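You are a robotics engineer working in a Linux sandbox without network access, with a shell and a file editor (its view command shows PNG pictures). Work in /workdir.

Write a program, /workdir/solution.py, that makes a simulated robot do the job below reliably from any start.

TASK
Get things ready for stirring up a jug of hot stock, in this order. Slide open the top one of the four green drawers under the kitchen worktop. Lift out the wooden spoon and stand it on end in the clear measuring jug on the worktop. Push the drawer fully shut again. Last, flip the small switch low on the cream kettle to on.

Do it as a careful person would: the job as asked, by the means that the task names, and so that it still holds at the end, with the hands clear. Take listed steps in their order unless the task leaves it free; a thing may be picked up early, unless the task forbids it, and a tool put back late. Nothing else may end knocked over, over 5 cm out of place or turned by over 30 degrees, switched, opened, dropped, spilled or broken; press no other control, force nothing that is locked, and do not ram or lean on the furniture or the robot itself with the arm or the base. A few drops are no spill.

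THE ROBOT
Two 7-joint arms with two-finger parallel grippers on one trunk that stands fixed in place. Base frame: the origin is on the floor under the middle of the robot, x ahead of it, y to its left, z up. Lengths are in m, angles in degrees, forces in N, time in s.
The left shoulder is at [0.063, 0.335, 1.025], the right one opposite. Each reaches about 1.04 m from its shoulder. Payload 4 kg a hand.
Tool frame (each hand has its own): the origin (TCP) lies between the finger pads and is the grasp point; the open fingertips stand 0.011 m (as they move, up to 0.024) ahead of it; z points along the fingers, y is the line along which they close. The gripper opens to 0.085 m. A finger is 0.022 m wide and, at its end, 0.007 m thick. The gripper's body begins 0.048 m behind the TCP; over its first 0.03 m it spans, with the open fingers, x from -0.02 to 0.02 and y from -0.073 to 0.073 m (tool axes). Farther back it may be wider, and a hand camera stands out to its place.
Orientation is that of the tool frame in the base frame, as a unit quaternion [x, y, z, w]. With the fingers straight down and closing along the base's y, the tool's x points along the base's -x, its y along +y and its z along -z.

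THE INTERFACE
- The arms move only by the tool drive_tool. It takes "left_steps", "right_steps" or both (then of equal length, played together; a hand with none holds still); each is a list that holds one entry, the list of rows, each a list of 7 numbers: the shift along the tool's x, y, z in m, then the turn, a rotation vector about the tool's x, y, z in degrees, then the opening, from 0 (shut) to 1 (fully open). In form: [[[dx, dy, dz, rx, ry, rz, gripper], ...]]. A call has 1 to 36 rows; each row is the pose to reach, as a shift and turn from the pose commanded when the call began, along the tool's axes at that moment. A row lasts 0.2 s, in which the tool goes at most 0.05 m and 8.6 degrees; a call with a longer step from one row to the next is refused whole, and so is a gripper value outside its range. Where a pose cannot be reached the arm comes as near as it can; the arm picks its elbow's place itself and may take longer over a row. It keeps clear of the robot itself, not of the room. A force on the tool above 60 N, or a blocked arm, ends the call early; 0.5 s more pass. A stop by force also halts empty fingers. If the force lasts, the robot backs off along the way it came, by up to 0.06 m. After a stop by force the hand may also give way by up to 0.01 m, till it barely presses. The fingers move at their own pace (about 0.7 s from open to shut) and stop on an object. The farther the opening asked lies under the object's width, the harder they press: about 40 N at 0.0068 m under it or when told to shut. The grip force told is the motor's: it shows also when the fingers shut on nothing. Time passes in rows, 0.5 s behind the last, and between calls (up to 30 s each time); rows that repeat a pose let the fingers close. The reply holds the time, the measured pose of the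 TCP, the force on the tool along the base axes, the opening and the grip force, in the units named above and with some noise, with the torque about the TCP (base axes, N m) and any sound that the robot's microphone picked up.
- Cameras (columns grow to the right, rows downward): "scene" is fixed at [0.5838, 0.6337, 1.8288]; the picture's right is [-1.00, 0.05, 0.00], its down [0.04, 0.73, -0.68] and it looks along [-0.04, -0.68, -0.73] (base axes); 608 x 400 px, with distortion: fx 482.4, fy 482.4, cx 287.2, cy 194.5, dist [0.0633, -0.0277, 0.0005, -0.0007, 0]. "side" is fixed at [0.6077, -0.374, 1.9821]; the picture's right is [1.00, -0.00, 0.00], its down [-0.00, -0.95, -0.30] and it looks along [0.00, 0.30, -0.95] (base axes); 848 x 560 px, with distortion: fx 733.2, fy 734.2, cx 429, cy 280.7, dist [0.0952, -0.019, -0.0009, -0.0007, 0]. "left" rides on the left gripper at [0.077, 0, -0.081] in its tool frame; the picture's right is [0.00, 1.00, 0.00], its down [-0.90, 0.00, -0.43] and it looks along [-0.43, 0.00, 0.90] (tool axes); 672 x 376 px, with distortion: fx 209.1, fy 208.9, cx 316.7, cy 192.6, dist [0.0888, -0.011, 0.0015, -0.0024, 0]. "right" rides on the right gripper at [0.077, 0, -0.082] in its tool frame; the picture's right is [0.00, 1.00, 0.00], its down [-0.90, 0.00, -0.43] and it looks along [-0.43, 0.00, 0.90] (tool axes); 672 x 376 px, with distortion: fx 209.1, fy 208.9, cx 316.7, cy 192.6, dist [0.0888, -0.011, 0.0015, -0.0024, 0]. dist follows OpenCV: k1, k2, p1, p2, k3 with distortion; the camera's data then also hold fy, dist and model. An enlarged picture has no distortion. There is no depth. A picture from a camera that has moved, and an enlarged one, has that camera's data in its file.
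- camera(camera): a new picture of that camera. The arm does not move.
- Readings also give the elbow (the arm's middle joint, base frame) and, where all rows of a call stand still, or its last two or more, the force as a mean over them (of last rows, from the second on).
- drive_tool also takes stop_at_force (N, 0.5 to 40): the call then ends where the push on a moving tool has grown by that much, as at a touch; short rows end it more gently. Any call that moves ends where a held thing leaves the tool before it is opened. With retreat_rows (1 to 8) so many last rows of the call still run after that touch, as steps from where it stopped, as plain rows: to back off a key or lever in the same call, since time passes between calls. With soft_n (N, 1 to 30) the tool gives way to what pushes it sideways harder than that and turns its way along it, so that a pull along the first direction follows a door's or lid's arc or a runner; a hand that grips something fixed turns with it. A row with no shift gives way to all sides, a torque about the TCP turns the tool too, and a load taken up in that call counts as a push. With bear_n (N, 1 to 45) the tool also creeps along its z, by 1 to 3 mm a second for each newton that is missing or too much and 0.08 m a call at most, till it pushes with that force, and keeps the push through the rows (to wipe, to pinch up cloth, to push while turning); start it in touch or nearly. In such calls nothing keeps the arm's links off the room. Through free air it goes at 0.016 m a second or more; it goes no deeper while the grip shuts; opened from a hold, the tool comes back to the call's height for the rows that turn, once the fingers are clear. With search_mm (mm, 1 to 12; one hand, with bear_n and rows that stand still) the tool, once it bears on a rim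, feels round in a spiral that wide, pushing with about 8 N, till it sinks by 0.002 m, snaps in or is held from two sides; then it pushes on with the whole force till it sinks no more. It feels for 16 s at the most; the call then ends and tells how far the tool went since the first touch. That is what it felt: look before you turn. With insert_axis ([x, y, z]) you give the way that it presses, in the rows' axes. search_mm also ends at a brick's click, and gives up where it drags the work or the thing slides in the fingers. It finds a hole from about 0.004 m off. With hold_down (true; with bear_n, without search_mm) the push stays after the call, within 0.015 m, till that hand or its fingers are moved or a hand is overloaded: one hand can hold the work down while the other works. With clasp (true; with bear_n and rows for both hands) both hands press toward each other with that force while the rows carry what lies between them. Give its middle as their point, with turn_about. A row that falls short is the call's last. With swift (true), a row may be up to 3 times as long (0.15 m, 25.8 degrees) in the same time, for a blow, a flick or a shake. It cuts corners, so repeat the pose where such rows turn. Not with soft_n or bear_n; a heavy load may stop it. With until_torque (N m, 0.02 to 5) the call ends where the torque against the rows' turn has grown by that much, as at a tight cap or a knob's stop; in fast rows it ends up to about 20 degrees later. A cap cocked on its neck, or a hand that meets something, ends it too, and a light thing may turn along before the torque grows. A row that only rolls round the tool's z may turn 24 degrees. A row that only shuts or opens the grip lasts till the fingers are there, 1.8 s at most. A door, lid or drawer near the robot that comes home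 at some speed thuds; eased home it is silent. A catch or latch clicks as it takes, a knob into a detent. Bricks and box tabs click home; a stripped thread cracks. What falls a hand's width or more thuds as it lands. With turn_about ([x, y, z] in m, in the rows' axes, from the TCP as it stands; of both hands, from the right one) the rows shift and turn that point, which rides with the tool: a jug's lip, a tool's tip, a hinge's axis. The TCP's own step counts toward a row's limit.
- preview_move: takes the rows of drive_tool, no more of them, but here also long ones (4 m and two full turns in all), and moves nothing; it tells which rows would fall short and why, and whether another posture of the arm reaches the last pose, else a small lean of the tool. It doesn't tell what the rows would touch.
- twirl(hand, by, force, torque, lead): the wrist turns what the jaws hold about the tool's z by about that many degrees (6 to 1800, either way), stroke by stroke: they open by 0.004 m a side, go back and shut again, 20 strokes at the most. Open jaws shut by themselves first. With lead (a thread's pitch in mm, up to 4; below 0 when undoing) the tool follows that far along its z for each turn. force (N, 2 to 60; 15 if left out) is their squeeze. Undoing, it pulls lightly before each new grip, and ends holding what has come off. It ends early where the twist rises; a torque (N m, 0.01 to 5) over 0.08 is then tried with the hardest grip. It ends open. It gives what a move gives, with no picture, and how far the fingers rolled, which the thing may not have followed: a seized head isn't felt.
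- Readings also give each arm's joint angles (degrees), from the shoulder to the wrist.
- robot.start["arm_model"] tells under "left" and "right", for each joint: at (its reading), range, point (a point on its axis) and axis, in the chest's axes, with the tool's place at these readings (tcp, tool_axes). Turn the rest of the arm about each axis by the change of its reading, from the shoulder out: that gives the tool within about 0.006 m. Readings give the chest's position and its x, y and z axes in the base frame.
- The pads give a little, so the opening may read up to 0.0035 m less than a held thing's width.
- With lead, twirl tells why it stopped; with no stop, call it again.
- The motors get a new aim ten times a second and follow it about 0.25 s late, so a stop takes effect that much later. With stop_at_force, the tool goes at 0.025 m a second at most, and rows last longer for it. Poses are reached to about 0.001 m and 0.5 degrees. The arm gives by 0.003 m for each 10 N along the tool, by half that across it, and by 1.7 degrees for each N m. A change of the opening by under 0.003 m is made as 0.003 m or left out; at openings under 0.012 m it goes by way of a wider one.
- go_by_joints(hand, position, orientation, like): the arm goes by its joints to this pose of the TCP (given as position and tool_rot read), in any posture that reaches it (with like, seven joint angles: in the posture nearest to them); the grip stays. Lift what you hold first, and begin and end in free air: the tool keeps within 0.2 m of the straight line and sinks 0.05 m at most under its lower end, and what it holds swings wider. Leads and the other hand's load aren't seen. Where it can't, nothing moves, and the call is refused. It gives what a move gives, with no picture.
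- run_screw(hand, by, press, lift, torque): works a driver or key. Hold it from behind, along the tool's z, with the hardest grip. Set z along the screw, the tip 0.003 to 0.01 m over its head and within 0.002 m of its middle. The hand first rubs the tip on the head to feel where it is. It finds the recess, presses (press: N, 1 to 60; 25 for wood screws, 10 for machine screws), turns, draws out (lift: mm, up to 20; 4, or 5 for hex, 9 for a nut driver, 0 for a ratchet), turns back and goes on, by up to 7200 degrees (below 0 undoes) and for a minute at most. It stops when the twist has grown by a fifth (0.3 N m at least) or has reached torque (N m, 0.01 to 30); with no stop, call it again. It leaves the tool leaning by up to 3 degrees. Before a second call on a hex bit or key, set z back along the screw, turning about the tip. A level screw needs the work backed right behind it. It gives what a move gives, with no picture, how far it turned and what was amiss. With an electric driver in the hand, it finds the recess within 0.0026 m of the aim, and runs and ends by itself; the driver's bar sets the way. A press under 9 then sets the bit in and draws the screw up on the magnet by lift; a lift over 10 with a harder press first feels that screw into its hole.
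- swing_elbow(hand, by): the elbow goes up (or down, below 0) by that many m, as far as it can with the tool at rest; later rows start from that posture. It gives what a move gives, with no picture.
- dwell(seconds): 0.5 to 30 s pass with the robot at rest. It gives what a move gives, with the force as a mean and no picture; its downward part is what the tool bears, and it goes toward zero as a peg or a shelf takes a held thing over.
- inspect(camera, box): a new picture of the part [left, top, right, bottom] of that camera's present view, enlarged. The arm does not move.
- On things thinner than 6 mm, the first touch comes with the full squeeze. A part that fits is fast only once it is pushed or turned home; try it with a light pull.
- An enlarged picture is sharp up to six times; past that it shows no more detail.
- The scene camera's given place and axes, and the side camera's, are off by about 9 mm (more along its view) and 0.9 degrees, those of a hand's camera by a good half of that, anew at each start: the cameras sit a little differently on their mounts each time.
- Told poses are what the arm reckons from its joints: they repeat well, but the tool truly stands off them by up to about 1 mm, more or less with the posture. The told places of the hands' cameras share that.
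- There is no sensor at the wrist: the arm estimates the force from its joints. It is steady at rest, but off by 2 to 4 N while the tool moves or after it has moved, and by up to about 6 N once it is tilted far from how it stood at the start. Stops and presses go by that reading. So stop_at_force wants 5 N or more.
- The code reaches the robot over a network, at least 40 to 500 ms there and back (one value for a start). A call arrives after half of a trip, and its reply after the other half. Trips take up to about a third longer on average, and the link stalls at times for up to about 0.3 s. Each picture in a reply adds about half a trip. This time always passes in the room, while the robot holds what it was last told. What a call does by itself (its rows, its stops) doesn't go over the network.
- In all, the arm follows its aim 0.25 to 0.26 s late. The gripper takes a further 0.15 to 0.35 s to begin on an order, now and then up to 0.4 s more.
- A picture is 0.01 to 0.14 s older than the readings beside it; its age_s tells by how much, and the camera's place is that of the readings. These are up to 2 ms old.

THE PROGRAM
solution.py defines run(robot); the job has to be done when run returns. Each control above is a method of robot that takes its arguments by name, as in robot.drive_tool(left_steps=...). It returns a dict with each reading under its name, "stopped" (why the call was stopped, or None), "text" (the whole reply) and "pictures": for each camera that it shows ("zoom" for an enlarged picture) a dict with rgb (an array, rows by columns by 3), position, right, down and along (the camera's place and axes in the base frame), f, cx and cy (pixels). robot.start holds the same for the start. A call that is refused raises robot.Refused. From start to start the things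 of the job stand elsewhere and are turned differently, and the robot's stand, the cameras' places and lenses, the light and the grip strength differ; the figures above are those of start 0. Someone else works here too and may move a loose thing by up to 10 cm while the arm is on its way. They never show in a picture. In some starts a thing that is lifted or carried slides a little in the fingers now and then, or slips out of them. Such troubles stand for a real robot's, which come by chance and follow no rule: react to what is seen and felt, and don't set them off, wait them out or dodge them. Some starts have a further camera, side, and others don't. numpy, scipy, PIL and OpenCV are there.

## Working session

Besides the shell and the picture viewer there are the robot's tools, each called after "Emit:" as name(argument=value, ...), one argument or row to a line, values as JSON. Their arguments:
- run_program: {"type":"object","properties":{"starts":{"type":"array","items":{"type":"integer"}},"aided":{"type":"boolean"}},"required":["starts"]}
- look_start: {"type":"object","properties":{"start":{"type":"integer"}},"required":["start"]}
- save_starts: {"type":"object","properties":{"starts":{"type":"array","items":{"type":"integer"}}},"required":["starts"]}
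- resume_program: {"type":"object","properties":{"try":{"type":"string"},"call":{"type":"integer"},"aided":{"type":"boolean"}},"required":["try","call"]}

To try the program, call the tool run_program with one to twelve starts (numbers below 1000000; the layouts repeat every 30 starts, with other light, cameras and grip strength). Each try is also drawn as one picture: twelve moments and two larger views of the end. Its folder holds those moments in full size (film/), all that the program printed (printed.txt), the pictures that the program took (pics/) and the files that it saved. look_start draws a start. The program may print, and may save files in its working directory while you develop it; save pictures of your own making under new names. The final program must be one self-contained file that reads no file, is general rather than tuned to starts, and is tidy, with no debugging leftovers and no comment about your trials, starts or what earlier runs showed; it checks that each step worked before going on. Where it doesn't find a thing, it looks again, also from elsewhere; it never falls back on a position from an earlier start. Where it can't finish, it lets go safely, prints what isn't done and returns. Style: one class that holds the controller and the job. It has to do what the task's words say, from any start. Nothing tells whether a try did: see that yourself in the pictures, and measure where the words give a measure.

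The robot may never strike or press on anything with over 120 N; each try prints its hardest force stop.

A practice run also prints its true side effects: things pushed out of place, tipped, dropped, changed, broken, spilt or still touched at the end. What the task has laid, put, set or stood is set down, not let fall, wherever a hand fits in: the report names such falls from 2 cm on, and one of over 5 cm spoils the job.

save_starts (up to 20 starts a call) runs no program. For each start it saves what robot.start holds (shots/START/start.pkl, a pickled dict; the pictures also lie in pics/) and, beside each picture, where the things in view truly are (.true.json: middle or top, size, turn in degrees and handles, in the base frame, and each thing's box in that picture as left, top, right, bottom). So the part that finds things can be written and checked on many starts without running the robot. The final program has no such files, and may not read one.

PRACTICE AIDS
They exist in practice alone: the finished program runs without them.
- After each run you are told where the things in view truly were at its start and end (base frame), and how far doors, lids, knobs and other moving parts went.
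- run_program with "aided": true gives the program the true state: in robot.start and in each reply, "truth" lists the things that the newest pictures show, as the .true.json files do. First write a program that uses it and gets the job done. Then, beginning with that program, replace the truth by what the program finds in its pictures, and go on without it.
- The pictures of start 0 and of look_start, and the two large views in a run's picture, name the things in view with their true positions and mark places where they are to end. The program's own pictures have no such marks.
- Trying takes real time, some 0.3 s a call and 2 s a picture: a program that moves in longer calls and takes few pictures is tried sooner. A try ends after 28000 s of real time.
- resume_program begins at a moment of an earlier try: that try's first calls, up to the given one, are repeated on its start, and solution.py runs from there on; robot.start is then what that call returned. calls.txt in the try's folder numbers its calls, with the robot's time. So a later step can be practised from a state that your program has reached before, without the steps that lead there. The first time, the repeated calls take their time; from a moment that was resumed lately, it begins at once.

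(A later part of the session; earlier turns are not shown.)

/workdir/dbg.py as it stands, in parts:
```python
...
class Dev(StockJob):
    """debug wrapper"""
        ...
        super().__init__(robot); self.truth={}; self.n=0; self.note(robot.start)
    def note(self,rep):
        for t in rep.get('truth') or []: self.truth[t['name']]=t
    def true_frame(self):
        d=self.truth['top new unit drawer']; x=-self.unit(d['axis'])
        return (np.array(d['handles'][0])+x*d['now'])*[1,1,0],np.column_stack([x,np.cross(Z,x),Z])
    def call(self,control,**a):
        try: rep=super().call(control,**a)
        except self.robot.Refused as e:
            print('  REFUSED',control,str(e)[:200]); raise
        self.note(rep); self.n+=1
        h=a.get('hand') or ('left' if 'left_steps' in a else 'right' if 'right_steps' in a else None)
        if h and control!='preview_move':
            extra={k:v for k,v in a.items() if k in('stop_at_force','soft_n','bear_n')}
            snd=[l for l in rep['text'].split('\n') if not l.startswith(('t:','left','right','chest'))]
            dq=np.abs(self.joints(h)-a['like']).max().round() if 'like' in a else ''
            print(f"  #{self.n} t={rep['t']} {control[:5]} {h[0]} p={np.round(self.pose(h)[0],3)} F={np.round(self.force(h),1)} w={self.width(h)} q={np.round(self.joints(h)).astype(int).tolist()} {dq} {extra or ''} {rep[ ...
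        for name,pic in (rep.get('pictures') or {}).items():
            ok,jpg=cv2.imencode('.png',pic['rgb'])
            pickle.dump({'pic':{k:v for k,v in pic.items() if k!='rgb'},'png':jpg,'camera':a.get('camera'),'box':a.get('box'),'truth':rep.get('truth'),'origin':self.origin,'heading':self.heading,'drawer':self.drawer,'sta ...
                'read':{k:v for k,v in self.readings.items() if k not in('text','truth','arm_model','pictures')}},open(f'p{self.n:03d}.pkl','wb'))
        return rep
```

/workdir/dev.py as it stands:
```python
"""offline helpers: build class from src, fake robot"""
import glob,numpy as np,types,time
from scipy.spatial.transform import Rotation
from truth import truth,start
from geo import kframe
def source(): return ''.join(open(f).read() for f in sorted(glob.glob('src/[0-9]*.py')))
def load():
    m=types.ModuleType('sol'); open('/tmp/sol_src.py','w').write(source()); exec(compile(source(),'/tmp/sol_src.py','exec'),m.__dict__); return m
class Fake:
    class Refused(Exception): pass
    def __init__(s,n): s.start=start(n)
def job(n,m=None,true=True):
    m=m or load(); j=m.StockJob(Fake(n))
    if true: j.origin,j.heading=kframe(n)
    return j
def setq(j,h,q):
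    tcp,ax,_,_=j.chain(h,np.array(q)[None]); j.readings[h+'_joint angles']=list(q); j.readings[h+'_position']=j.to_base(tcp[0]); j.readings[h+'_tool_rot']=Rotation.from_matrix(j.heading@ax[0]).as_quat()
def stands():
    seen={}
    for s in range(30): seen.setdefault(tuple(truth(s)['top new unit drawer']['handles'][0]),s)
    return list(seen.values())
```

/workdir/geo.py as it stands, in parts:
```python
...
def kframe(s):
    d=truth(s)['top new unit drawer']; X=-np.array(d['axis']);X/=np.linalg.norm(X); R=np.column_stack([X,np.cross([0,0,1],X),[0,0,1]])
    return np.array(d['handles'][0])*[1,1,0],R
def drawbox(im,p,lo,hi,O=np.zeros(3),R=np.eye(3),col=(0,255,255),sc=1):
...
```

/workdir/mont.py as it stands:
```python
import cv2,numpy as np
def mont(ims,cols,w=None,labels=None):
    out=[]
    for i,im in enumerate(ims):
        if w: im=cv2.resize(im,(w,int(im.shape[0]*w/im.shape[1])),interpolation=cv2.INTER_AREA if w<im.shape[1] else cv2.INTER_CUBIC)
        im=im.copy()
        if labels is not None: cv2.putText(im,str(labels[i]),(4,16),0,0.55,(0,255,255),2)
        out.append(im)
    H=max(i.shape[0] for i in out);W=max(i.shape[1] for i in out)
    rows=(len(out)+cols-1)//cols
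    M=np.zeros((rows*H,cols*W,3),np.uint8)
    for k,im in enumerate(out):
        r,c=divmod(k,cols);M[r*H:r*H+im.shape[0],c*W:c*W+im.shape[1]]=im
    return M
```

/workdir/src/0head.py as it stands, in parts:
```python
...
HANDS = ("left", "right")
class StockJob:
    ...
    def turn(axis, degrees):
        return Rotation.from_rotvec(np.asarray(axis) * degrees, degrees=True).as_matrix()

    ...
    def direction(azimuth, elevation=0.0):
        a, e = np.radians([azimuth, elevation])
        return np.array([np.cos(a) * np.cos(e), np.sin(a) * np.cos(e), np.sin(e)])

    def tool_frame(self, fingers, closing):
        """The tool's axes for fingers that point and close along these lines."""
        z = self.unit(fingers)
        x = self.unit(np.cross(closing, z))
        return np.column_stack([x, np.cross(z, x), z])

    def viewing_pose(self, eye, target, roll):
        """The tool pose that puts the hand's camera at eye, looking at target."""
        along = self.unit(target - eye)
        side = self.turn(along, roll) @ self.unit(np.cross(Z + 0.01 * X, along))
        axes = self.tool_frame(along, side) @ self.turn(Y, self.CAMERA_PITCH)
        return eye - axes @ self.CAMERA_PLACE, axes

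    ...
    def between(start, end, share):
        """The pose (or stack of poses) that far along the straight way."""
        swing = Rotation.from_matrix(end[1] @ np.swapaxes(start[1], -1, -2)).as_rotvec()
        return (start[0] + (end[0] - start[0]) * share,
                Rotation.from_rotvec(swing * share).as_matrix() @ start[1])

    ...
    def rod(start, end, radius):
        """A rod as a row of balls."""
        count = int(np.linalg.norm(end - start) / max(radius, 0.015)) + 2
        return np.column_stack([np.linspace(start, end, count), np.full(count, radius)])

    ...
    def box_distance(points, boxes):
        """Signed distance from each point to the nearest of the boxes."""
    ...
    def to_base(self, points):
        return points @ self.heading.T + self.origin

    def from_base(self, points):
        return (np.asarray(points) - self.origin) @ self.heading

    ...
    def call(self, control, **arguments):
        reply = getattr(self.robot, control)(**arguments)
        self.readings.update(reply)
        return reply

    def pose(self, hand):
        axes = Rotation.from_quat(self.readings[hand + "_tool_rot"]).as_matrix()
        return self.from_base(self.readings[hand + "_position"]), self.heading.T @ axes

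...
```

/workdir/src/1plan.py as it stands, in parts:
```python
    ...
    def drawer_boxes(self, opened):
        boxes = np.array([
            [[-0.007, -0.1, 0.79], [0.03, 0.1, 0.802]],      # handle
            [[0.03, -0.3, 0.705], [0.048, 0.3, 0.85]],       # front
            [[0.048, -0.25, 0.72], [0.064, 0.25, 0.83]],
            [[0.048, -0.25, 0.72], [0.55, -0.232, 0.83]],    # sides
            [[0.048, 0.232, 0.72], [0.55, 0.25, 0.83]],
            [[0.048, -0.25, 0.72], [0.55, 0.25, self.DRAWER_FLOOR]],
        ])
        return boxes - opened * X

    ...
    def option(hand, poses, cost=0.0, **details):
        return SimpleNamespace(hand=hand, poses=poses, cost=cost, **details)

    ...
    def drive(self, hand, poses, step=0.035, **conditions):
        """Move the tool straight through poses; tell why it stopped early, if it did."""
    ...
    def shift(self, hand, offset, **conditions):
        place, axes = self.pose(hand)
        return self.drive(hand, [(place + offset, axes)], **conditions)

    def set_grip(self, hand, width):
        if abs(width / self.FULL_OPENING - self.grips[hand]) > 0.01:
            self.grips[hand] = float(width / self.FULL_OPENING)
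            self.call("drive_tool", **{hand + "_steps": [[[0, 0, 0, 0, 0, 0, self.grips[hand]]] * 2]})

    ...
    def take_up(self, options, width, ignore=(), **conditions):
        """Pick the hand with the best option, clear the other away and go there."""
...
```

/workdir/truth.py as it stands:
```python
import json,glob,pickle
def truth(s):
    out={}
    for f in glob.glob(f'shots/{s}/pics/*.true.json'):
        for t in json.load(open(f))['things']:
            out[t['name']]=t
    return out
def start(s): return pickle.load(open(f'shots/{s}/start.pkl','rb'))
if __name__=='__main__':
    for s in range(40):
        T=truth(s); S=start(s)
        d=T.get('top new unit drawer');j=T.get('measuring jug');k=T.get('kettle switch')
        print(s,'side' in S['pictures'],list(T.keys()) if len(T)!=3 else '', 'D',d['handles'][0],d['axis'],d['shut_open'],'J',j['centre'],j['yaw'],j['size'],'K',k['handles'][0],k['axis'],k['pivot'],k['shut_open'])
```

Emit:
run_program(
  starts=[5,9,2],
  aided=true,
)

```text
start 5: the program ran to its end; ended at 35 s after 18 calls; force stops 0; side effects: none; picture: runs/005_start5/film.png
truly, at the start (base frame, m): top new unit drawer middle [0.693, 0.332, 0.778], slid to 0.0 (shut 0.0, open 0.475); measuring jug middle [0.762, 0.012, 0.982], turned 135.0 degrees; kettle switch middle [0.798, 0.136, 0.948], turned to 0.0 degrees (shut 0.0, open 14.0); microwave power dial middle [0.214, 0.506, 1.104], turned to 180.0 degrees (shut 0.0, open 180.0); microwave timer dial middle [0.214, 0.506, 1.007], turned to 0.0 degrees (shut 0.0, open 300.0); mug middle [0.373, 0.444, 0.957], turned -105.0 degrees; toaster cancel button middle [0.497, 0.37, 0.948], slid to -0.0 (shut 0.0, open 0.002); toaster browning dial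 middle [0.537, 0.325, 0.948], turned to 100.0 degrees (shut 0.0, open 250.0); toaster lever middle [0.593, 0.424, 1.036], slid to -0.0 (shut 0.0, open 0.076); teaspoon middle [0.585, 0.19, 0.917], turned 145.0 degrees; milk jug middle [0.338, 0.674, 1.23], turned 135.0 degrees
truly, at the end (base frame, m): top new unit drawer middle [0.547, 0.187, 0.778], slid to 0.2061 (shut 0.0, open 0.475); wooden spoon middle [0.585, 0.353, 0.767], turned 6.0 degrees; measuring jug middle [0.762, 0.012, 0.982], turned 135.0 degrees; kettle switch middle [0.798, 0.136, 0.948], turned to 0.0 degrees (shut 0.0, open 14.0); teaspoon middle [0.585, 0.19, 0.917], turned 145.0 degrees; toaster browning dial middle [0.537, 0.325, 0.948], turned to 100.0 degrees (shut 0.0, open 250.0); toaster cancel button middle [0.497, 0.37, 0.948], slid to -0.0 (shut 0.0, open 0.002); grout float middle [-0.071, -0.806, 0.855], turned 129.0 degrees; mug middle [0.373, 0.444, 0.957], turned -105.0 degrees
truly, parts that move: top new unit drawer slides from 0 (shut) to 475 (open) mm: 0 at the start, 0 to 206.1 on the way, 206.1 at the end; kettle switch turns from 0 (shut) to 14 (open) degrees: 0 at the start, 0 to 0 on the way, 0 at the end; microwave power dial turns from 0 (shut) to 180 (open) degrees: 180 at the start, 180 to 180 on the way, 180 at the end; microwave timer dial turns from 0 (shut) to 300 (open) degrees: 0 at the start, 0 to 0 on the way, 0 at the end; toaster cancel button slides from 0 (shut) to 2 (open) mm: -0 at the start, -0 to -0 on the way, -0 at the end; toaster browning dial turns from 0 (shut) to 250 (open) degrees: 100 at the start, 100 to 100 on the way, 100 at the end; toaster lever slides from 0 (shut) to 76 (open) mm: -0 at the start, -0 to -0 on the way, -0 at the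 end; kettle lid turns from 0 (shut) to 82 (open) degrees: -0 at the start, -0 to -0 on the way, -0 at the end
  #1 t=2.6 go_by r p=[-0.493 -0.346  1.203] F=[ 0.2  0.4 -0.6] w=0.0851 q=[3, 9, 22, 69, 0, 103, 116] 4.0   
  #2 t=5.0 go_by r p=[-0.837 -0.311  1.149] F=[ 1.6  0.8 -0.2] w=0.0851 q=[-29, 2, 49, 86, -2, 92, 93] 5.0   
  #3 t=7.8 go_by l p=[-0.147 -0.013  1.038] F=[ 0.9 -0.1  1.6] w=0.0851 q=[68, 34, 42, 70, -9, 92, 137] 6.0   
  #4 t=9.6 go_by l p=[-0.21  -0.024  0.897] F=[ 0.4  1.1 -1.2] w=0.0851 q=[82, 54, 40, 72, 2, 85, 121] 5.0   
  #7 t=12.5 drive l p=[-0.211 -0.024  0.897] F=[ 0.   0.8 -1.1] w=0.0395 q=[82, 54, 40, 72, 2, 85, 121]    
  #8 t=15.9 go_by l p=[-0.069  0.     0.836] F=[0.6 0.2 0.1] w=0.0395 q=[74, 54, 20, 103, 51, 58, 123] 2.0   
(30, 0, 0, 1) -2.072272907699161
  #10 t=20.2 drive l p=[ 0.    -0.     0.796] F=[-0.1 -0.6 -1.3] w=0.0395 q=[68, 59, 23, 105, 58, 48, 119]  {'stop_at_force': 10}  
  #11 t=21.9 drive l p=[ 0.    -0.     0.796] F=[ 0.1 -0.  -1.3] w=0.011 q=[68, 59, 23, 105, 58, 48, 119]    
  #12 t=25.0 drive l p=[-0.206  0.     0.796] F=[ 0.1 -1.3  0.4] w=0.011 q=[83, 62, 12, 90, 41, 72, 122]    
  #13 t=26.5 drive l p=[-0.205  0.     0.796] F=[1.1 0.7 0.1] w=0.0399 q=[83, 62, 12, 90, 42, 71, 121]    
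  #14 t=27.6 drive l p=[-0.24   0.     0.816] F=[ 0.9 -0.8 -1.4] w=0.0399 q=[85, 60, 10, 86, 40, 77, 123]    
  #15 t=29.5 drive l p=[-0.24   0.     0.816] F=[ 0.4 -0.8  0.1] w=0.0851 q=[85, 60, 10, 86, 40, 77, 123]    
  #16 t=32.7 go_by l p=[-0.272  0.057  0.933] F=[-3.1  1.7  0.3] w=0.0851 q=[66, 37, 3, 83, 11, 86, 79] 2.0   
  #17 t=34.4 go_by l p=[-0.203 -0.     1.038] F=[-3.4 -0.3  0.9] w=0.0851 q=[64, 20, 18, 84, 4, 76, 87] 4.0   
SPOON dm 0.205 [0.388 0.091 0.767] -39 [0.342 0.129 0.766] [0.299, 0.048, 0.016]

start 9: the program ran to its end; ended at 50 s after 22 calls; force stops 0; side effects: none; picture: runs/005_start9/film.png
truly, at the start (base frame, m): top new unit drawer middle [0.686, -0.552, 0.778], slid to 0.0 (shut 0.0, open 0.475); measuring jug middle [0.365, -0.62, 0.982], turned 45.0 degrees; kettle switch middle [0.489, -0.657, 0.948], turned to 0.0 degrees (shut 0.0, open 14.0); teaspoon middle [0.543, -0.444, 0.917], turned 55.0 degrees
truly, at the end (base frame, m): top new unit drawer middle [0.545, -0.41, 0.778], slid to 0.1998 (shut 0.0, open 0.475); wooden spoon middle [0.665, -0.379, 0.767], turned 131.0 degrees; measuring jug middle [0.365, -0.62, 0.982], turned 45.0 degrees; kettle switch middle [0.489, -0.657, 0.948], turned to 0.0 degrees (shut 0.0, open 14.0); teaspoon middle [0.543, -0.444, 0.917], turned 55.0 degrees; toaster browning dial middle [0.678, -0.396, 0.948], turned to 100.0 degrees (shut 0.0, open 250.0); toaster cancel button middle [0.723, -0.356, 0.948], slid to -0.0 (shut 0.0, open 0.002); mug middle [0.798, -0.232, 0.957], turned 165.0 degrees; toaster lever middle [0.777, -0.452, 1.036], slid to -0.0 (shut 0.0, open 0.076); toaster middle [0.799, -0.474, 1.005], turned -135.0 degrees; kettle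 lid middle [0.599, -0.65, 1.125], turned to -0.0 degrees (shut 0.0, open 82.0); kettle middle [0.587, -0.676, 1.024], turned -115.0 degrees; kettle base middle [0.6, -0.647, 0.921], turned -115.0 degrees
truly, parts that move: top new unit drawer slides from 0 (shut) to 475 (open) mm: 0 at the start, 0 to 199.8 on the way, 199.8 at the end; kettle switch turns from 0 (shut) to 14 (open) degrees: 0 at the start, 0 to 0 on the way, 0 at the end; kitchen scale tare button slides from 0 (shut) to 2 (open) mm: -0 at the start, -0 to -0 on the way, -0 at the end; toaster browning dial turns from 0 (shut) to 250 (open) degrees: 100 at the start, 100 to 100 on the way, 100 at the end; toaster cancel button slides from 0 (shut) to 2 (open) mm: -0 at the start, -0 to -0 on the way, -0 at the end; microwave timer dial turns from 0 (shut) to 300 (open) degrees: 0 at the start, 0 to 0 on the way, 0 at the end; microwave power dial turns from 0 (shut) to 180 (open) degrees: 180 at the start, 180 to 180 on the way, 180 at the end; toaster lever slides from 0 (shut) to 76 (open) mm: -0 at the start, -0 to -0 on the way, -0 at the end
  #1 t=2.6 go_by r p=[-0.186 -0.491  1.212] F=[-0.4  1.2 -0.8] w=0.0852 q=[-102, -6, 0, 82, -5, 103, -117] 5.0   
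  #2 t=4.9 go_by r p=[-0.522 -0.577  1.15 ] F=[ 0.6  2.  -1.7] w=0.0852 q=[-128, 2, 40, 85, -2, 93, -87] 15.0   
  #3 t=10.1 go_by r p=[-0.522 -0.577  1.15 ] F=[ 1.9 -1.5 -0.2] w=0.0852 q=[-140, 2, 27, 85, -1, 93, 2] 6.0   
  #4 t=13.1 go_by l p=[-0.424  0.333  1.096] F=[-0.8 -2.1  1.4] w=0.0852 q=[-123, -26, -94, 98, -58, 95, -160] 1.0   
  #5 t=15.7 go_by l p=[-0.251  0.154  1.013] F=[ 0.1 -1.8  0.4] w=0.0852 q=[-113, -40, -112, 109, -96, 83, -154] 2.0   
  #6 t=18.3 go_by l p=[-0.224  0.034  0.877] F=[-0.6 -1.7  1. ] w=0.0852 q=[-104, -52, -132, 121, -133, 69, -150] 1.0   
  #9 t=20.5 drive l p=[-0.224  0.034  0.877] F=[-0.6 -1.6  0.9] w=0.0405 q=[-104, -52, -132, 121, -133, 69, -150]    
  #10 t=25.4 go_by l p=[-0.14   0.038  0.855] F=[-1.  -1.7  0.8] w=0.0405 q=[-103, -60, -131, 107, -138, 63, -66] 2.0   
  #11 t=30.4 go_by l p=[-0.065  0.027  0.834] F=[-1.8 -2.4  0.2] w=0.0405 q=[-104, -68, -130, 93, -143, 56, 17] 4.0   
(30, 0, -20, 1) -0.8613429776512787
  #13 t=34.2 drive l p=[-0.     0.     0.796] F=[-1.1 -2.2  0.3] w=0.0405 q=[-107, -76, -132, 76, -142, 47, 12]  {'stop_at_force': 10}  
  #14 t=35.6 drive l p=[-0.     0.     0.796] F=[-1.3 -2.3  0.4] w=0.0116 q=[-107, -76, -132, 76, -142, 47, 12]    
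  #15 t=38.3 drive l p=[-0.2   -0.     0.796] F=[-0.6 -1.4  0. ] w=0.0116 q=[-93, -70, -130, 118, -158, 72, 29]    
  #16 t=39.7 drive l p=[-0.2   -0.     0.796] F=[-0.1 -2.5  0.9] w=0.0399 q=[-93, -70, -130, 118, -158, 71, 29]    
  #17 t=40.6 drive l p=[-0.233  0.013  0.815] F=[-1.3 -3.1  0.1] w=0.0399 q=[-92, -67, -129, 125, -156, 76, 31]    
  #18 t=42.5 drive l p=[-0.233  0.013  0.815] F=[-1.3 -3.   0.1] w=0.0852 q=[-92, -67, -129, 125, -156, 76, 31]    
  #19 t=45.8 go_by l p=[-0.262 -0.123  0.951] F=[-0.4 -3.7 -0.6] w=0.0852 q=[-105, -54, -131, 99, -108, 93, 53] 3.0   
  #20 t=47.9 go_by l p=[-0.193 -0.065  1.001] F=[-1.  -2.3 -0.9] w=0.0852 q=[-112, -54, -124, 69, -92, 95, 80] 2.0   
  #21 t=50.0 go_by l p=[-0.131  0.035  1.063] F=[-0.5 -1.5  0.4] w=0.0852 q=[-119, -54, -119, 39, -75, 96, 107] 2.0   
SPOON dm 0.2 [0.308 0.107 0.767] 176 [0.368 0.103 0.766] [0.299, 0.048, 0.016]

start 2: the program ran to its end; ended at 51 s after 21 calls; force stops 0; side effects: none; picture: runs/005_start2/film.png
truly, at the start (base frame, m): top new unit drawer middle [0.65, -0.658, 0.778], slid to 0.0 (shut 0.0, open 0.475); measuring jug middle [0.33, -0.726, 0.982], turned 45.0 degrees; kettle switch middle [0.454, -0.763, 0.948], turned to 0.0 degrees (shut 0.0, open 14.0)
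truly, at the end (base frame, m): top new unit drawer middle [0.474, -0.482, 0.778], slid to 0.249 (shut 0.0, open 0.475); wooden spoon middle [0.472, -0.614, 0.767], turned -104.0 degrees; measuring jug middle [0.33, -0.726, 0.982], turned 45.0 degrees; kettle switch middle [0.454, -0.763, 0.948], turned to 0.0 degrees (shut 0.0, open 14.0); teaspoon middle [0.508, -0.55, 0.917], turned 55.0 degrees; toaster browning dial middle [0.643, -0.502, 0.948], turned to 100.0 degrees (shut 0.0, open 250.0); toaster cancel button middle [0.688, -0.462, 0.948], slid to -0.0 (shut 0.0, open 0.002)
truly, parts that move: top new unit drawer slides from 0 (shut) to 475 (open) mm: 0 at the start, 0 to 249 on the way, 249 at the end; kettle switch turns from 0 (shut) to 14 (open) degrees: 0 at the start, 0 to 0 on the way, 0 at the end; microwave power dial turns from 0 (shut) to 180 (open) degrees: 180 at the start, 180 to 180 on the way, 180 at the end; microwave timer dial turns from 0 (shut) to 300 (open) degrees: 0 at the start, 0 to 0 on the way, 0 at the end; toaster cancel button slides from 0 (shut) to 2 (open) mm: -0 at the start, -0 to -0 on the way, -0 at the end; toaster browning dial turns from 0 (shut) to 250 (open) degrees: 100 at the start, 100 to 100 on the way, 100 at the end; washing machine soap drawer slides from 0 (shut) to 200 (open) mm: 0 at the start, 0 to 0 on the way, 0 at the end; second new unit drawer slides from 0 (shut) to 475 (open) mm: 0 at the start, 0 to 0 on the way, 0 at the end
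  #1 t=3.0 go_by r p=[-0.211 -0.296  1.244] F=[-0.6 -0.6  1.7] w=0.0852 q=[-66, -14, 10, 82, -2, 107, -130] 0.0   
  #2 t=5.9 go_by r p=[-0.347 -0.462  1.204] F=[-1.   0.1  1. ] w=0.0852 q=[-65, -12, 51, 84, 4, 100, -115] 1.0   
  #3 t=8.9 go_by r p=[-0.571 -0.477  1.15 ] F=[ 0.4 -0.1  0.3] w=0.0852 q=[-61, -10, 94, 86, 10, 93, -100] 1.0   
  #4 t=11.6 go_by l p=[-0.441  0.385  1.193] F=[-2.1 -0.3  2.1] w=0.0852 q=[84, -1, 42, 87, 17, 71, 140] 2.0   
  #5 t=14.1 go_by l p=[-0.247  0.221  1.062] F=[-2.1  1.1  1.1] w=0.0852 q=[67, 24, 14, 82, 12, 46, 130] 3.0   
  #6 t=16.3 go_by l p=[-0.205 -0.     0.906] F=[-1.5 -0.1  0.9] w=0.0852 q=[72, 46, -4, 70, 27, 40, 134] 2.0   
  #9 t=19.8 drive l p=[-0.205 -0.     0.905] F=[-2.8 -0.9  1.4] w=0.0404 q=[71, 46, -4, 70, 26, 40, 134]    
  #10 t=23.1 go_by l p=[-0.134 -0.062  0.821] F=[-1.9 -0.2 -1.2] w=0.0404 q=[61, 59, -12, 77, 15, -4, 119] 1.0   
  #11 t=26.4 go_by l p=[-0.073  0.027  0.815] F=[-1.1  0.5 -1.2] w=0.0404 q=[49, 73, -21, 83, 6, -48, 102] 0.0   
(15, 0, -20, -1) -1.9069769774973029
  #13 t=31.2 drive l p=[-0.    -0.     0.797] F=[-2.4 -0.8 -2.2] w=0.0404 q=[53, 80, -20, 61, 7, -34, 100]  {'stop_at_force': 10}  
  #14 t=33.9 drive l p=[-0.     0.     0.796] F=[-4.2  0.4 -2.6] w=0.0116 q=[53, 80, -20, 61, 7, -34, 100]    
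  #15 t=37.5 drive l p=[-0.25   0.     0.796] F=[-3.   1.1 -8.3] w=0.0116 q=[56, 71, -22, 113, -3, -79, 106]    
  #16 t=40.8 drive l p=[-0.25   0.001  0.794] F=[-2.8 -1.4 -1.5] w=0.04 q=[56, 72, -22, 113, -3, -79, 106]    
  #17 t=42.2 drive l p=[-0.286  0.013  0.809] F=[-1.5 -3.  -0.7] w=0.04 q=[56, 70, -22, 121, -3, -85, 105]    
  #18 t=44.5 drive l p=[-0.286  0.013  0.808] F=[-0.8 -3.6  0. ] w=0.0852 q=[56, 70, -22, 121, -3, -85, 105]    
  #19 t=47.7 go_by l p=[-0.329  0.024  0.82 ] F=[-1.6 -1.2  0.3] w=0.0852 q=[66, 48, -15, 123, -26, -47, 94] 0.0   
  #20 t=50.0 go_by l p=[-0.275  0.025  1.004] F=[-1.9 -0.5 -2.3] w=0.0852 q=[43, 30, -37, 111, -53, -22, 90] 4.0   
SPOON dm 0.25 [ 0.338 -0.095  0.767] -59 [ 0.308 -0.044  0.766] [0.299, 0.048, 0.016]
```

```bash
cd /workdir; cat >> dev.py <<'E'
import pickle,cv2
def shot(f):
    d=pickle.load(open(f,'rb')); d['pic']['rgb']=cv2.imdecode(d['png'],1); return d
def shots(pat,stage=None):
    for f in sorted(glob.glob(f'runs/{pat}/p[0-9]*.pkl')):
        d=shot(f); d['file']=f
        if stage is None or d['stage'] in stage: yield d
E
python3 - <<'E'
from dev import *
from mont import mont
L=[d for d in shots('005*') if d['box']]
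cv2.imwrite('v/a.png',mont([d['pic']['rgb'][...,::-1] for d in L],3,w=560,labels=[d['file'][5:] for d in L]))
E
```

```text
(no output)
```

View /workdir/v/a.png

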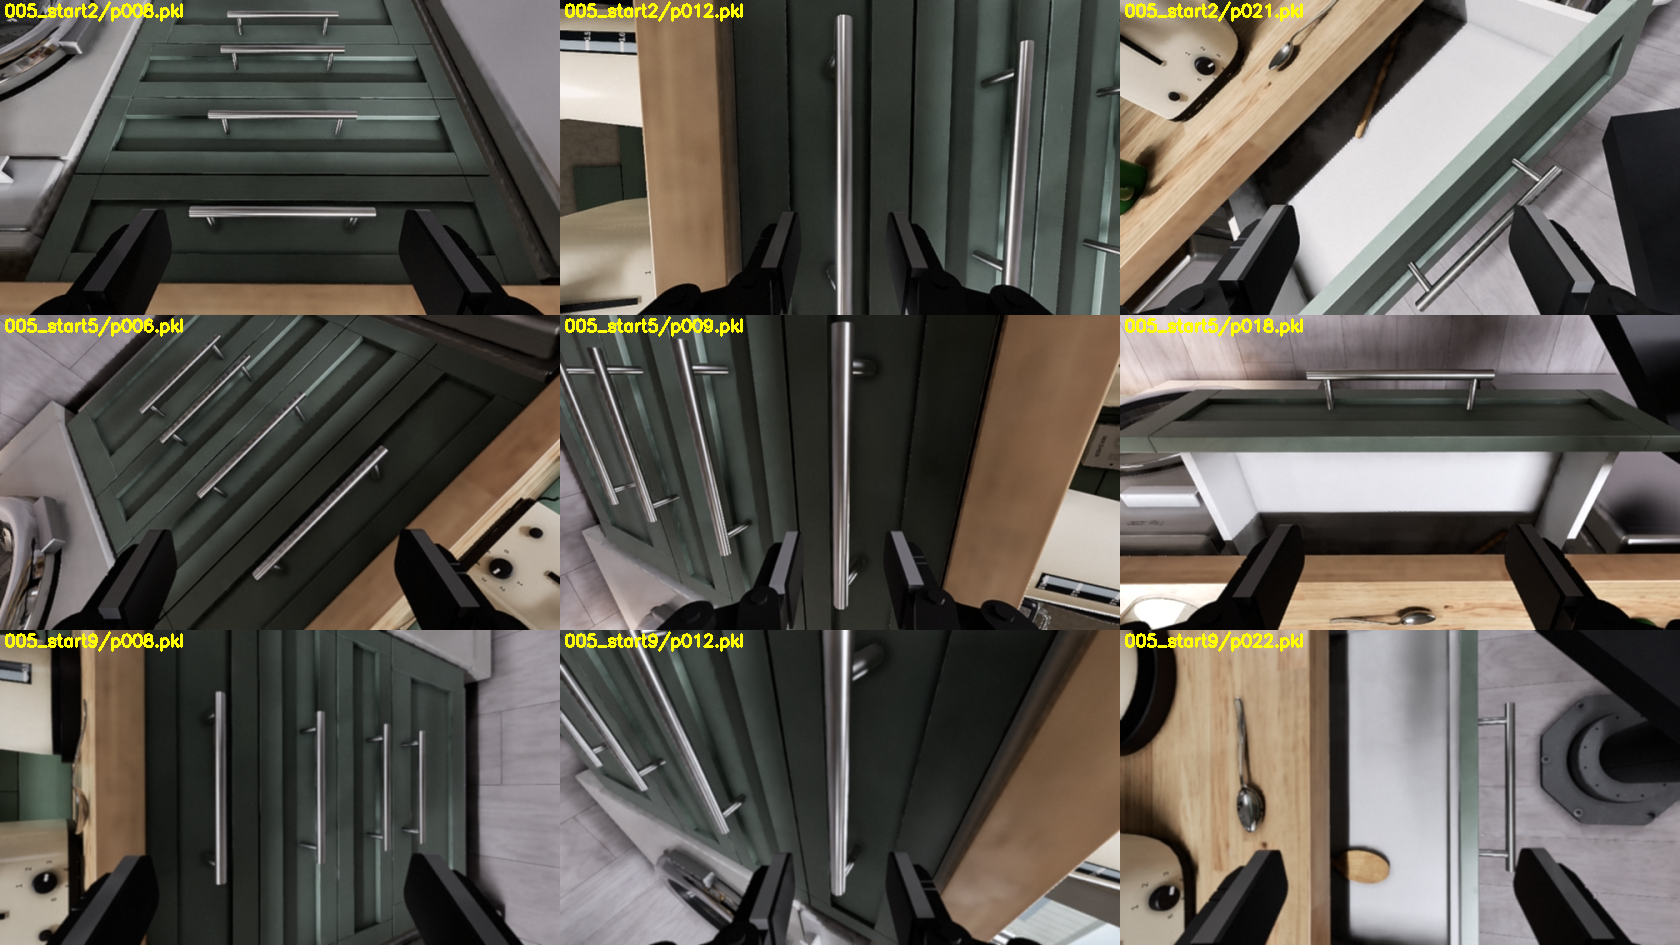

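```bash
cd /workdir; cat > e4.py <<'E'
def run(robot):
    robot.start['arm_model']=robot.start.get('arm_model') or None
    print(list(robot.start.keys()))
    import pickle
    rep=robot.camera(camera='left')
    R=Rotation.from_quat(rep['left_tool_rot']).as_matrix()
    d=R.T@np.array([-.7071,-.7071,0])
    for i in range(5):
        rep=robot.drive_tool(left_steps=[[[*map(float,d*0.005*k),0,0,0,0] for k in range(1,9)]],stop_at_force=12)
        print(rep['left_position'],rep['left_contact_force'],rep['stopped'])
        if rep['stopped']: break
    robot.camera(camera='scene'); robot.inspect(camera='scene',box=[200,100,450,300])
E
cat src/0head.py e4.py > solution.py
```

```text
(no output)
```

Emit:
resume_program(
  try="005_start5",
  call=12,
)

```text
start 5: the program crashed; ended at 25 s after 1 calls; force stops 0; side effects: run u2 drawer4 is still touched; picture: runs/006_start5/film.png
truly, at the start (base frame, m): top new unit drawer middle [0.693, 0.332, 0.778], slid to 0.0 (shut 0.0, open 0.475); measuring jug middle [0.762, 0.012, 0.982], turned 135.0 degrees; kettle switch middle [0.798, 0.136, 0.948], turned to 0.0 degrees (shut 0.0, open 14.0); microwave power dial middle [0.214, 0.506, 1.104], turned to 180.0 degrees (shut 0.0, open 180.0); microwave timer dial middle [0.214, 0.506, 1.007], turned to 0.0 degrees (shut 0.0, open 300.0); mug middle [0.373, 0.444, 0.957], turned -105.0 degrees; toaster cancel button middle [0.497, 0.37, 0.948], slid to -0.0 (shut 0.0, open 0.002); toaster browning dial middle [0.537, 0.325, 0.948], turned to 100.0 degrees (shut 0.0, open 250.0); toaster lever middle [0.593, 0.424, 1.036], slid to -0.0 (shut 0.0, open 0.076); teaspoon middle [0.585, 0.19, 0.917], turned 145.0 degrees; milk jug middle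 [0.338, 0.674, 1.23], turned 135.0 degrees
truly, at the end (base frame, m): top new unit drawer middle [0.547, 0.187, 0.778], slid to 0.2061 (shut 0.0, open 0.475); measuring jug middle [0.762, 0.012, 0.982], turned 135.0 degrees; kettle switch middle [0.798, 0.136, 0.948], turned to 0.0 degrees (shut 0.0, open 14.0); teaspoon middle [0.585, 0.19, 0.917], turned 145.0 degrees; toaster browning dial middle [0.537, 0.325, 0.948], turned to 100.0 degrees (shut 0.0, open 250.0); toaster cancel button middle [0.497, 0.37, 0.948], slid to -0.0 (shut 0.0, open 0.002); grout float middle [-0.071, -0.806, 0.855], turned 129.0 degrees
truly, parts that move: top new unit drawer slides from 0 (shut) to 475 (open) mm: 0 at the start, 0 to 206.1 on the way, 206.1 at the end; kettle switch turns from 0 (shut) to 14 (open) degrees: 0 at the start, 0 to 0 on the way, 0 at the end; microwave power dial turns from 0 (shut) to 180 (open) degrees: 180 at the start, 180 to 180 on the way, 180 at the end; microwave timer dial turns from 0 (shut) to 300 (open) degrees: 0 at the start, 0 to 0 on the way, 0 at the end; toaster cancel button slides from 0 (shut) to 2 (open) mm: -0 at the start, -0 to -0 on the way, -0 at the end; toaster browning dial turns from 0 (shut) to 250 (open) degrees: 100 at the start, 100 to 100 on the way, 100 at the end; toaster lever slides from 0 (shut) to 76 (open) mm: -0 at the start, -0 to -0 on the way, -0 at the end; kettle lid turns from 0 (shut) to 82 (open) degrees: -0 at the start, -0 to -0 on the way, -0 at the end
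['stopped', 'text', 't', 'left_position', 'left_tool_rot', 'left_contact_force', 'left_ft_torque', 'left_grip_width', 'left_grip_force', 'left_joint angles', 'left_elbow', 'right_position', 'right_tool_rot', 'right_contact_force', 'right_ft_torque', 'right_grip_width', 'right_grip_force', 'right_joint angles', 'right_elbow', "left joints allow a turn about the tool's z of", 'chest position', 'chest axes', 'pictures', 'arm_model']
Traceback (most recent call last):
  File "solution.py", line 202, in run
    R=Rotation.from_quat(rep['left_tool_rot']).as_matrix()
                         ~~~^^^^^^^^^^^^^^^^^
KeyError: 'left_tool_rot'
```

```bash
cd /workdir; sed -i "s/rep=robot.camera(camera='left')/rep=robot.start/; /print(list(robot.start.keys/d" e4.py; cat src/0head.py e4.py > solution.py
```

```text
(no output)
```

Emit:
resume_program(
  try="005_start5",
  call=12,
)

```text
start 5: the program ran to its end; ended at 30 s after 4 calls; force stops 0; side effects: run u2 drawer4 is still touched; picture: runs/007_start5/film.png
truly, at the start (base frame, m): top new unit drawer middle [0.693, 0.332, 0.778], slid to 0.0 (shut 0.0, open 0.475); measuring jug middle [0.762, 0.012, 0.982], turned 135.0 degrees; kettle switch middle [0.798, 0.136, 0.948], turned to 0.0 degrees (shut 0.0, open 14.0); microwave power dial middle [0.214, 0.506, 1.104], turned to 180.0 degrees (shut 0.0, open 180.0); microwave timer dial middle [0.214, 0.506, 1.007], turned to 0.0 degrees (shut 0.0, open 300.0); mug middle [0.373, 0.444, 0.957], turned -105.0 degrees; toaster cancel button middle [0.497, 0.37, 0.948], slid to -0.0 (shut 0.0, open 0.002); toaster browning dial middle [0.537, 0.325, 0.948], turned to 100.0 degrees (shut 0.0, open 250.0); toaster lever middle [0.593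, 0.424, 1.036], slid to -0.0 (shut 0.0, open 0.076); teaspoon middle [0.585, 0.19, 0.917], turned 145.0 degrees; milk jug middle [0.338, 0.674, 1.23], turned 135.0 degrees
truly, at the end (base frame, m): top new unit drawer middle [0.502, 0.142, 0.778], slid to 0.2697 (shut 0.0, open 0.475); wooden spoon middle [0.54, 0.308, 0.767], turned 6.0 degrees; measuring jug middle [0.762, 0.012, 0.982], turned 135.0 degrees; kettle switch middle [0.798, 0.136, 0.948], turned to 0.0 degrees (shut 0.0, open 14.0); teaspoon middle [0.585, 0.19, 0.917], turned 145.0 degrees; grout float middle [-0.071, -0.806, 0.855], turned 129.0 degrees; toaster browning dial middle [0.537, 0.325, 0.948], turned to 100.0 degrees (shut 0.0, open 250.0)
truly, parts that move: top new unit drawer slides from 0 (shut) to 475 (open) mm: 0 at the start, 0 to 269.7 on the way, 269.7 at the end; kettle switch turns from 0 (shut) to 14 (open) degrees: 0 at the start, 0 to 0 on the way, 0 at the end; microwave power dial turns from 0 (shut) to 180 (open) degrees: 180 at the start, 180 to 180 on the way, 180 at the end; microwave timer dial turns from 0 (shut) to 300 (open) degrees: 0 at the start, 0 to 0 on the way, 0 at the end; toaster cancel button slides from 0 (shut) to 2 (open) mm: -0 at the start, -0 to -0 on the way, -0 at the end; toaster browning dial turns from 0 (shut) to 250 (open) degrees: 100 at the start, 100 to 100 on the way, 100 at the end; toaster lever slides from 0 (shut) to 76 (open) mm: -0 at the start, -0 to -0 on the way, -0 at the end
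[0.3487, -0.012, 0.7957] [4.9, -1.2, -0.7] None
[0.3289, -0.032, 0.796] [0.3, 1.1, -1.2] stopped in row 8 (left hand): the force on the tool changed by as much as was asked; the commanded pose now lies on the row's line, as far along as the tool got
```

```bash
cd /workdir; ls runs/007_start5/pics runs/007_start5/film; python3 - <<'E'
from geo import *
from mont import mont
import json,glob
ims=[];O,R=kframe(5)
for f in sorted(glob.glob('runs/007_start5/pics/*.png'))[-2:]:
    p=json.load(open(f[:-3]+'json')); p['position']=np.array(p['position']); im=cv2.imread(f); im=np.uint8(255*(im/255.)**0.6)
    ims.append(im.copy())
    drawbox(im,p,[0.030-.27,-0.298,0.707],[0.048-.27,0.298,0.85],O,R); drawbox(im,p,[-0.10,-0.46,0.69],[0.17,0.46,0.74],col=(0,0,255)); ims.append(im)
cv2.imwrite('v/a.png',mont(ims,2,w=700))
E
```

```text
runs/007_start5/film:
00_22s.png
01_22s.png
02_27s.png
03_27s.png
04_27s.png
05_27s.png
06_30s.png
07_30s.png
08_30s.png
09_30s.png
10_30s.png
11_30s.png

runs/007_start5/pics:
022_scene.json
022_scene.png
023_zoom.json
023_zoom.png
```

View /workdir/v/a.png

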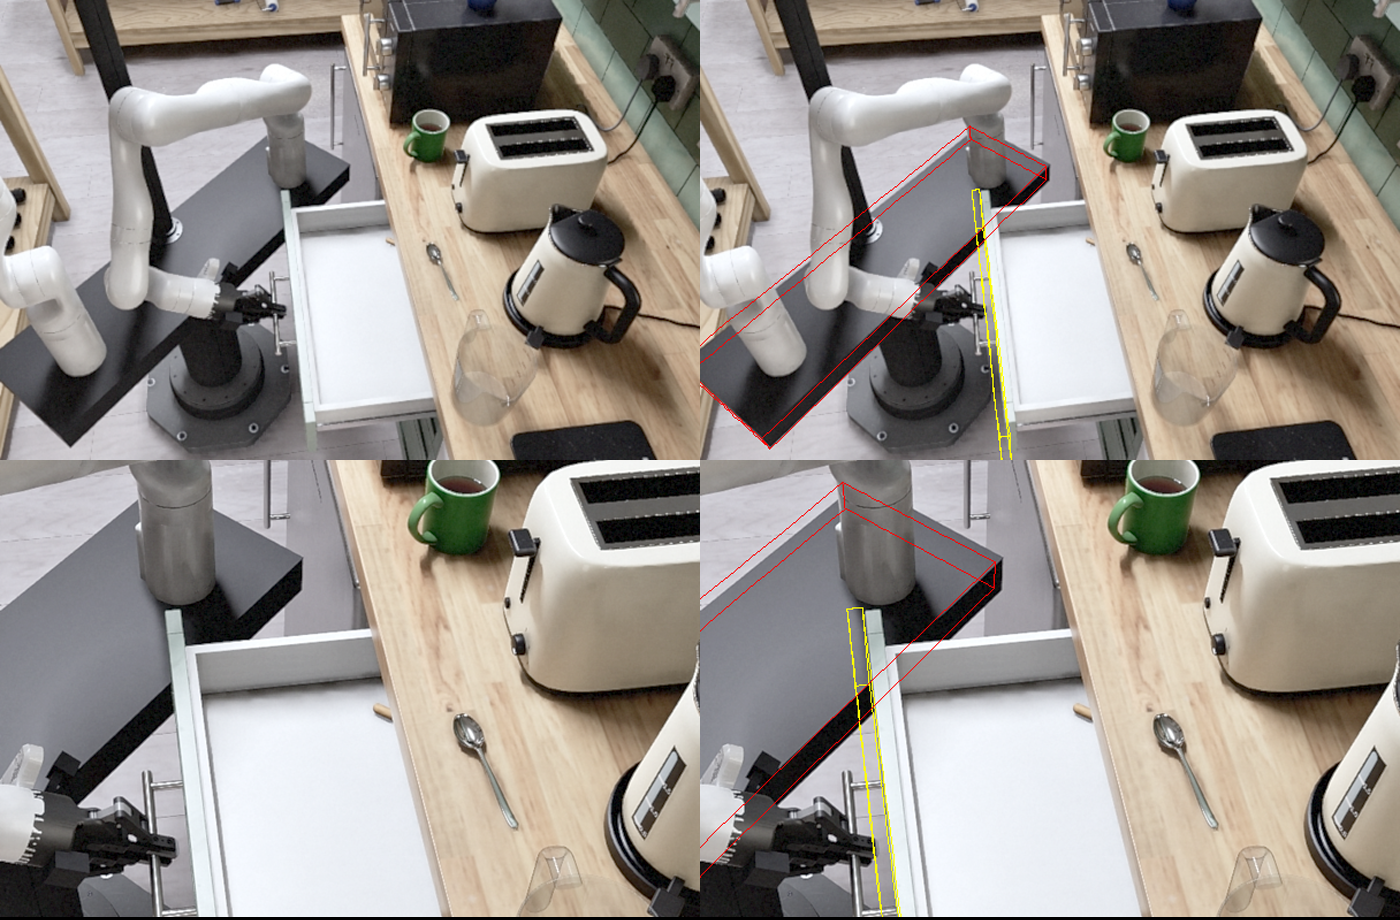

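```bash
cd /workdir
python3 - <<'E'
s=open('dbg.py').read()
s=s.replace('''    def note(self,rep):''','''    def log(self,*a):
        with open('log.txt','a') as f: print(*a,file=f)
    def note(self,rep):''').replace("print('  REFUSED'","self.log('  REFUSED'").replace('print(f"  #','self.log(f"  #')
open('dbg.py','w').write(s)
s=open('src/0head.py').read()
s=s.replace("[[0.03, -0.3, 0.705], [0.048, 0.3, 0.85]]","[[0.03, -0.3, 0.725], [0.048, 0.3, 0.866]]")
open('src/0head.py','w').write(s)
s=open('src/1plan.py').read()
s=s.replace("[[0.03, -0.3, 0.705], [0.048, 0.3, 0.85]], ","[[0.03, -0.3, 0.725], [0.048, 0.3, 0.866]],")
open('src/1plan.py','w').write(s)
E
grep -n "# front" src/1plan.py
cat > e3.py <<'E'
    def bar_pose(self,opened,along,pitch,yaw,flip):
        closing=self.direction(0,90-pitch); ahead=self.direction(0,-pitch)
        return np.array([-opened,along,self.BAR_HEIGHT]),self.tool_frame(self.turn(closing,yaw)@ahead,flip*closing)
    def view(j,t,dist,azs,els,stage,box):
        opts=[j.option(hand,[j.viewing_pose(t-dist*j.direction(az,-el),t,roll)],abs(az-azs[0])/60+abs(el-els[0])/20) for hand,az,el,roll in product(HANDS,azs,els,range(0,360,45))]
        c=j.take_up(opts,.085); j.stage=stage
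        if c: j.call('inspect',camera=c.hand,box=box)
        else: print('no view',stage)
    def survey(j):
        j.origin,j.heading=j.true_frame()
        j.things['kettle']=j.rod(np.array([.252,-.128,.95]),np.array([.252,-.128,1.08]),.085)
        j.things['jug']=j.rod(np.array([.067,-.29,.95]),np.array([.067,-.29,1.02]),.08)
        ys=np.linspace(-.3,.3,61); dm=0
        for d in np.arange(0,.455,.005):
            P=np.column_stack([np.full(61,.03-d),ys,np.full(61,.72)])
            if j.box_distance(j.to_base(P),j.TRUNK).min()<0.0: break
            dm=d
        safe=dm; dm=min(.455,dm+.07)
        j.view(np.array([.15,-.22,.98]),.42,(0,-30,30),(55,45,35),'top1',[186,82,486,282])
        j.view(np.array([.1,-.28,.98]),.38,(70,100,-70,-100),(60,50,40),'top2',[186,82,486,282])
        j.view(np.array([0,0,.7]),.4,(0,-30,30),(20,35),'front',[156,62,476,302])
        while dm>.2:
            opts=[]
            for hand,pitch,end,yaw,dy,flip in product(HANDS,(15,30),(0,25),(-40,-20,0,20,40),(0,-20,20),(1,-1)):
                if abs(yaw+dy)>50: continue
                g=j.bar_pose(0,0,pitch,yaw,flip);e=j.bar_pose(dm,0,pitch+end,yaw+dy,flip)
                opts.append(j.option(hand,[(g[0]-0.08*g[1][:,2],g[1]),g,j.bar_pose(0.07,0,pitch,yaw,flip),e,(e[0]-0.04*e[1][:,2],e[1])],abs(yaw)/40+end/25+abs(dy)/20,tag=(pitch,end,yaw,dy,flip)))
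            c=j.take_up(opts,0.04,opened=[0,0,0.07,dm,dm],touching=1)
            if c: break
            dm-=.03
        h=c.hand; j.log(c.tag,c.total)
        j.stage='pregrip'; j.call('inspect',camera=h,box=[116,40,516,300])
        j.drive(h,c.poses[1:2],stop_at_force=10); j.set_grip(h,0)
        k=min(1,(safe-.07)/(dm-.07))
        j.drive(h,[c.poses[2],j.between(c.poses[2],c.poses[3],k)],step=0.02); st=None
        if k<1: st=j.drive(h,[c.poses[3]],step=.003,stop_at_force=10)
        got=-j.pose(h)[0][0]
        if st: j.shift(h,.005*X)
        j.drawer=-j.pose(h)[0][0]
        j.set_grip(h,0.04); j.shift(h,-.04*j.pose(h)[1][:,2])
        j.view(np.array([0.05-j.drawer/2,0,.76]),.42,(0,-60,60),(65,75,55),'inside',[116,62,516,322])
        j.view(np.array([0.05,0,.76]),.36,(0,-20,20),(35,42),'low',[116,62,516,322])
        t=j.truth.get('wooden spoon'); d=j.truth['top new unit drawer']['now']
        print('SPOON model %.3f plan %.3f got %.3f'%(safe,dm,got),bool(st),*((np.round(j.from_base(t['centre'])+d*X,3)[:2],round(t['yaw']-np.degrees(np.arctan2(j.heading[1,0],j.heading[0,0]))),np.round(j.from_base(t['handles'][0])+d*X,3)[:2]) if t else ()))
def run(robot): Dev(robot).survey()
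E
cat src/[0-9]*.py dbg.py e3.py > solution.py
```

```text
64:            [[0.03, -0.3, 0.725], [0.048, 0.3, 0.866]],      # front
```

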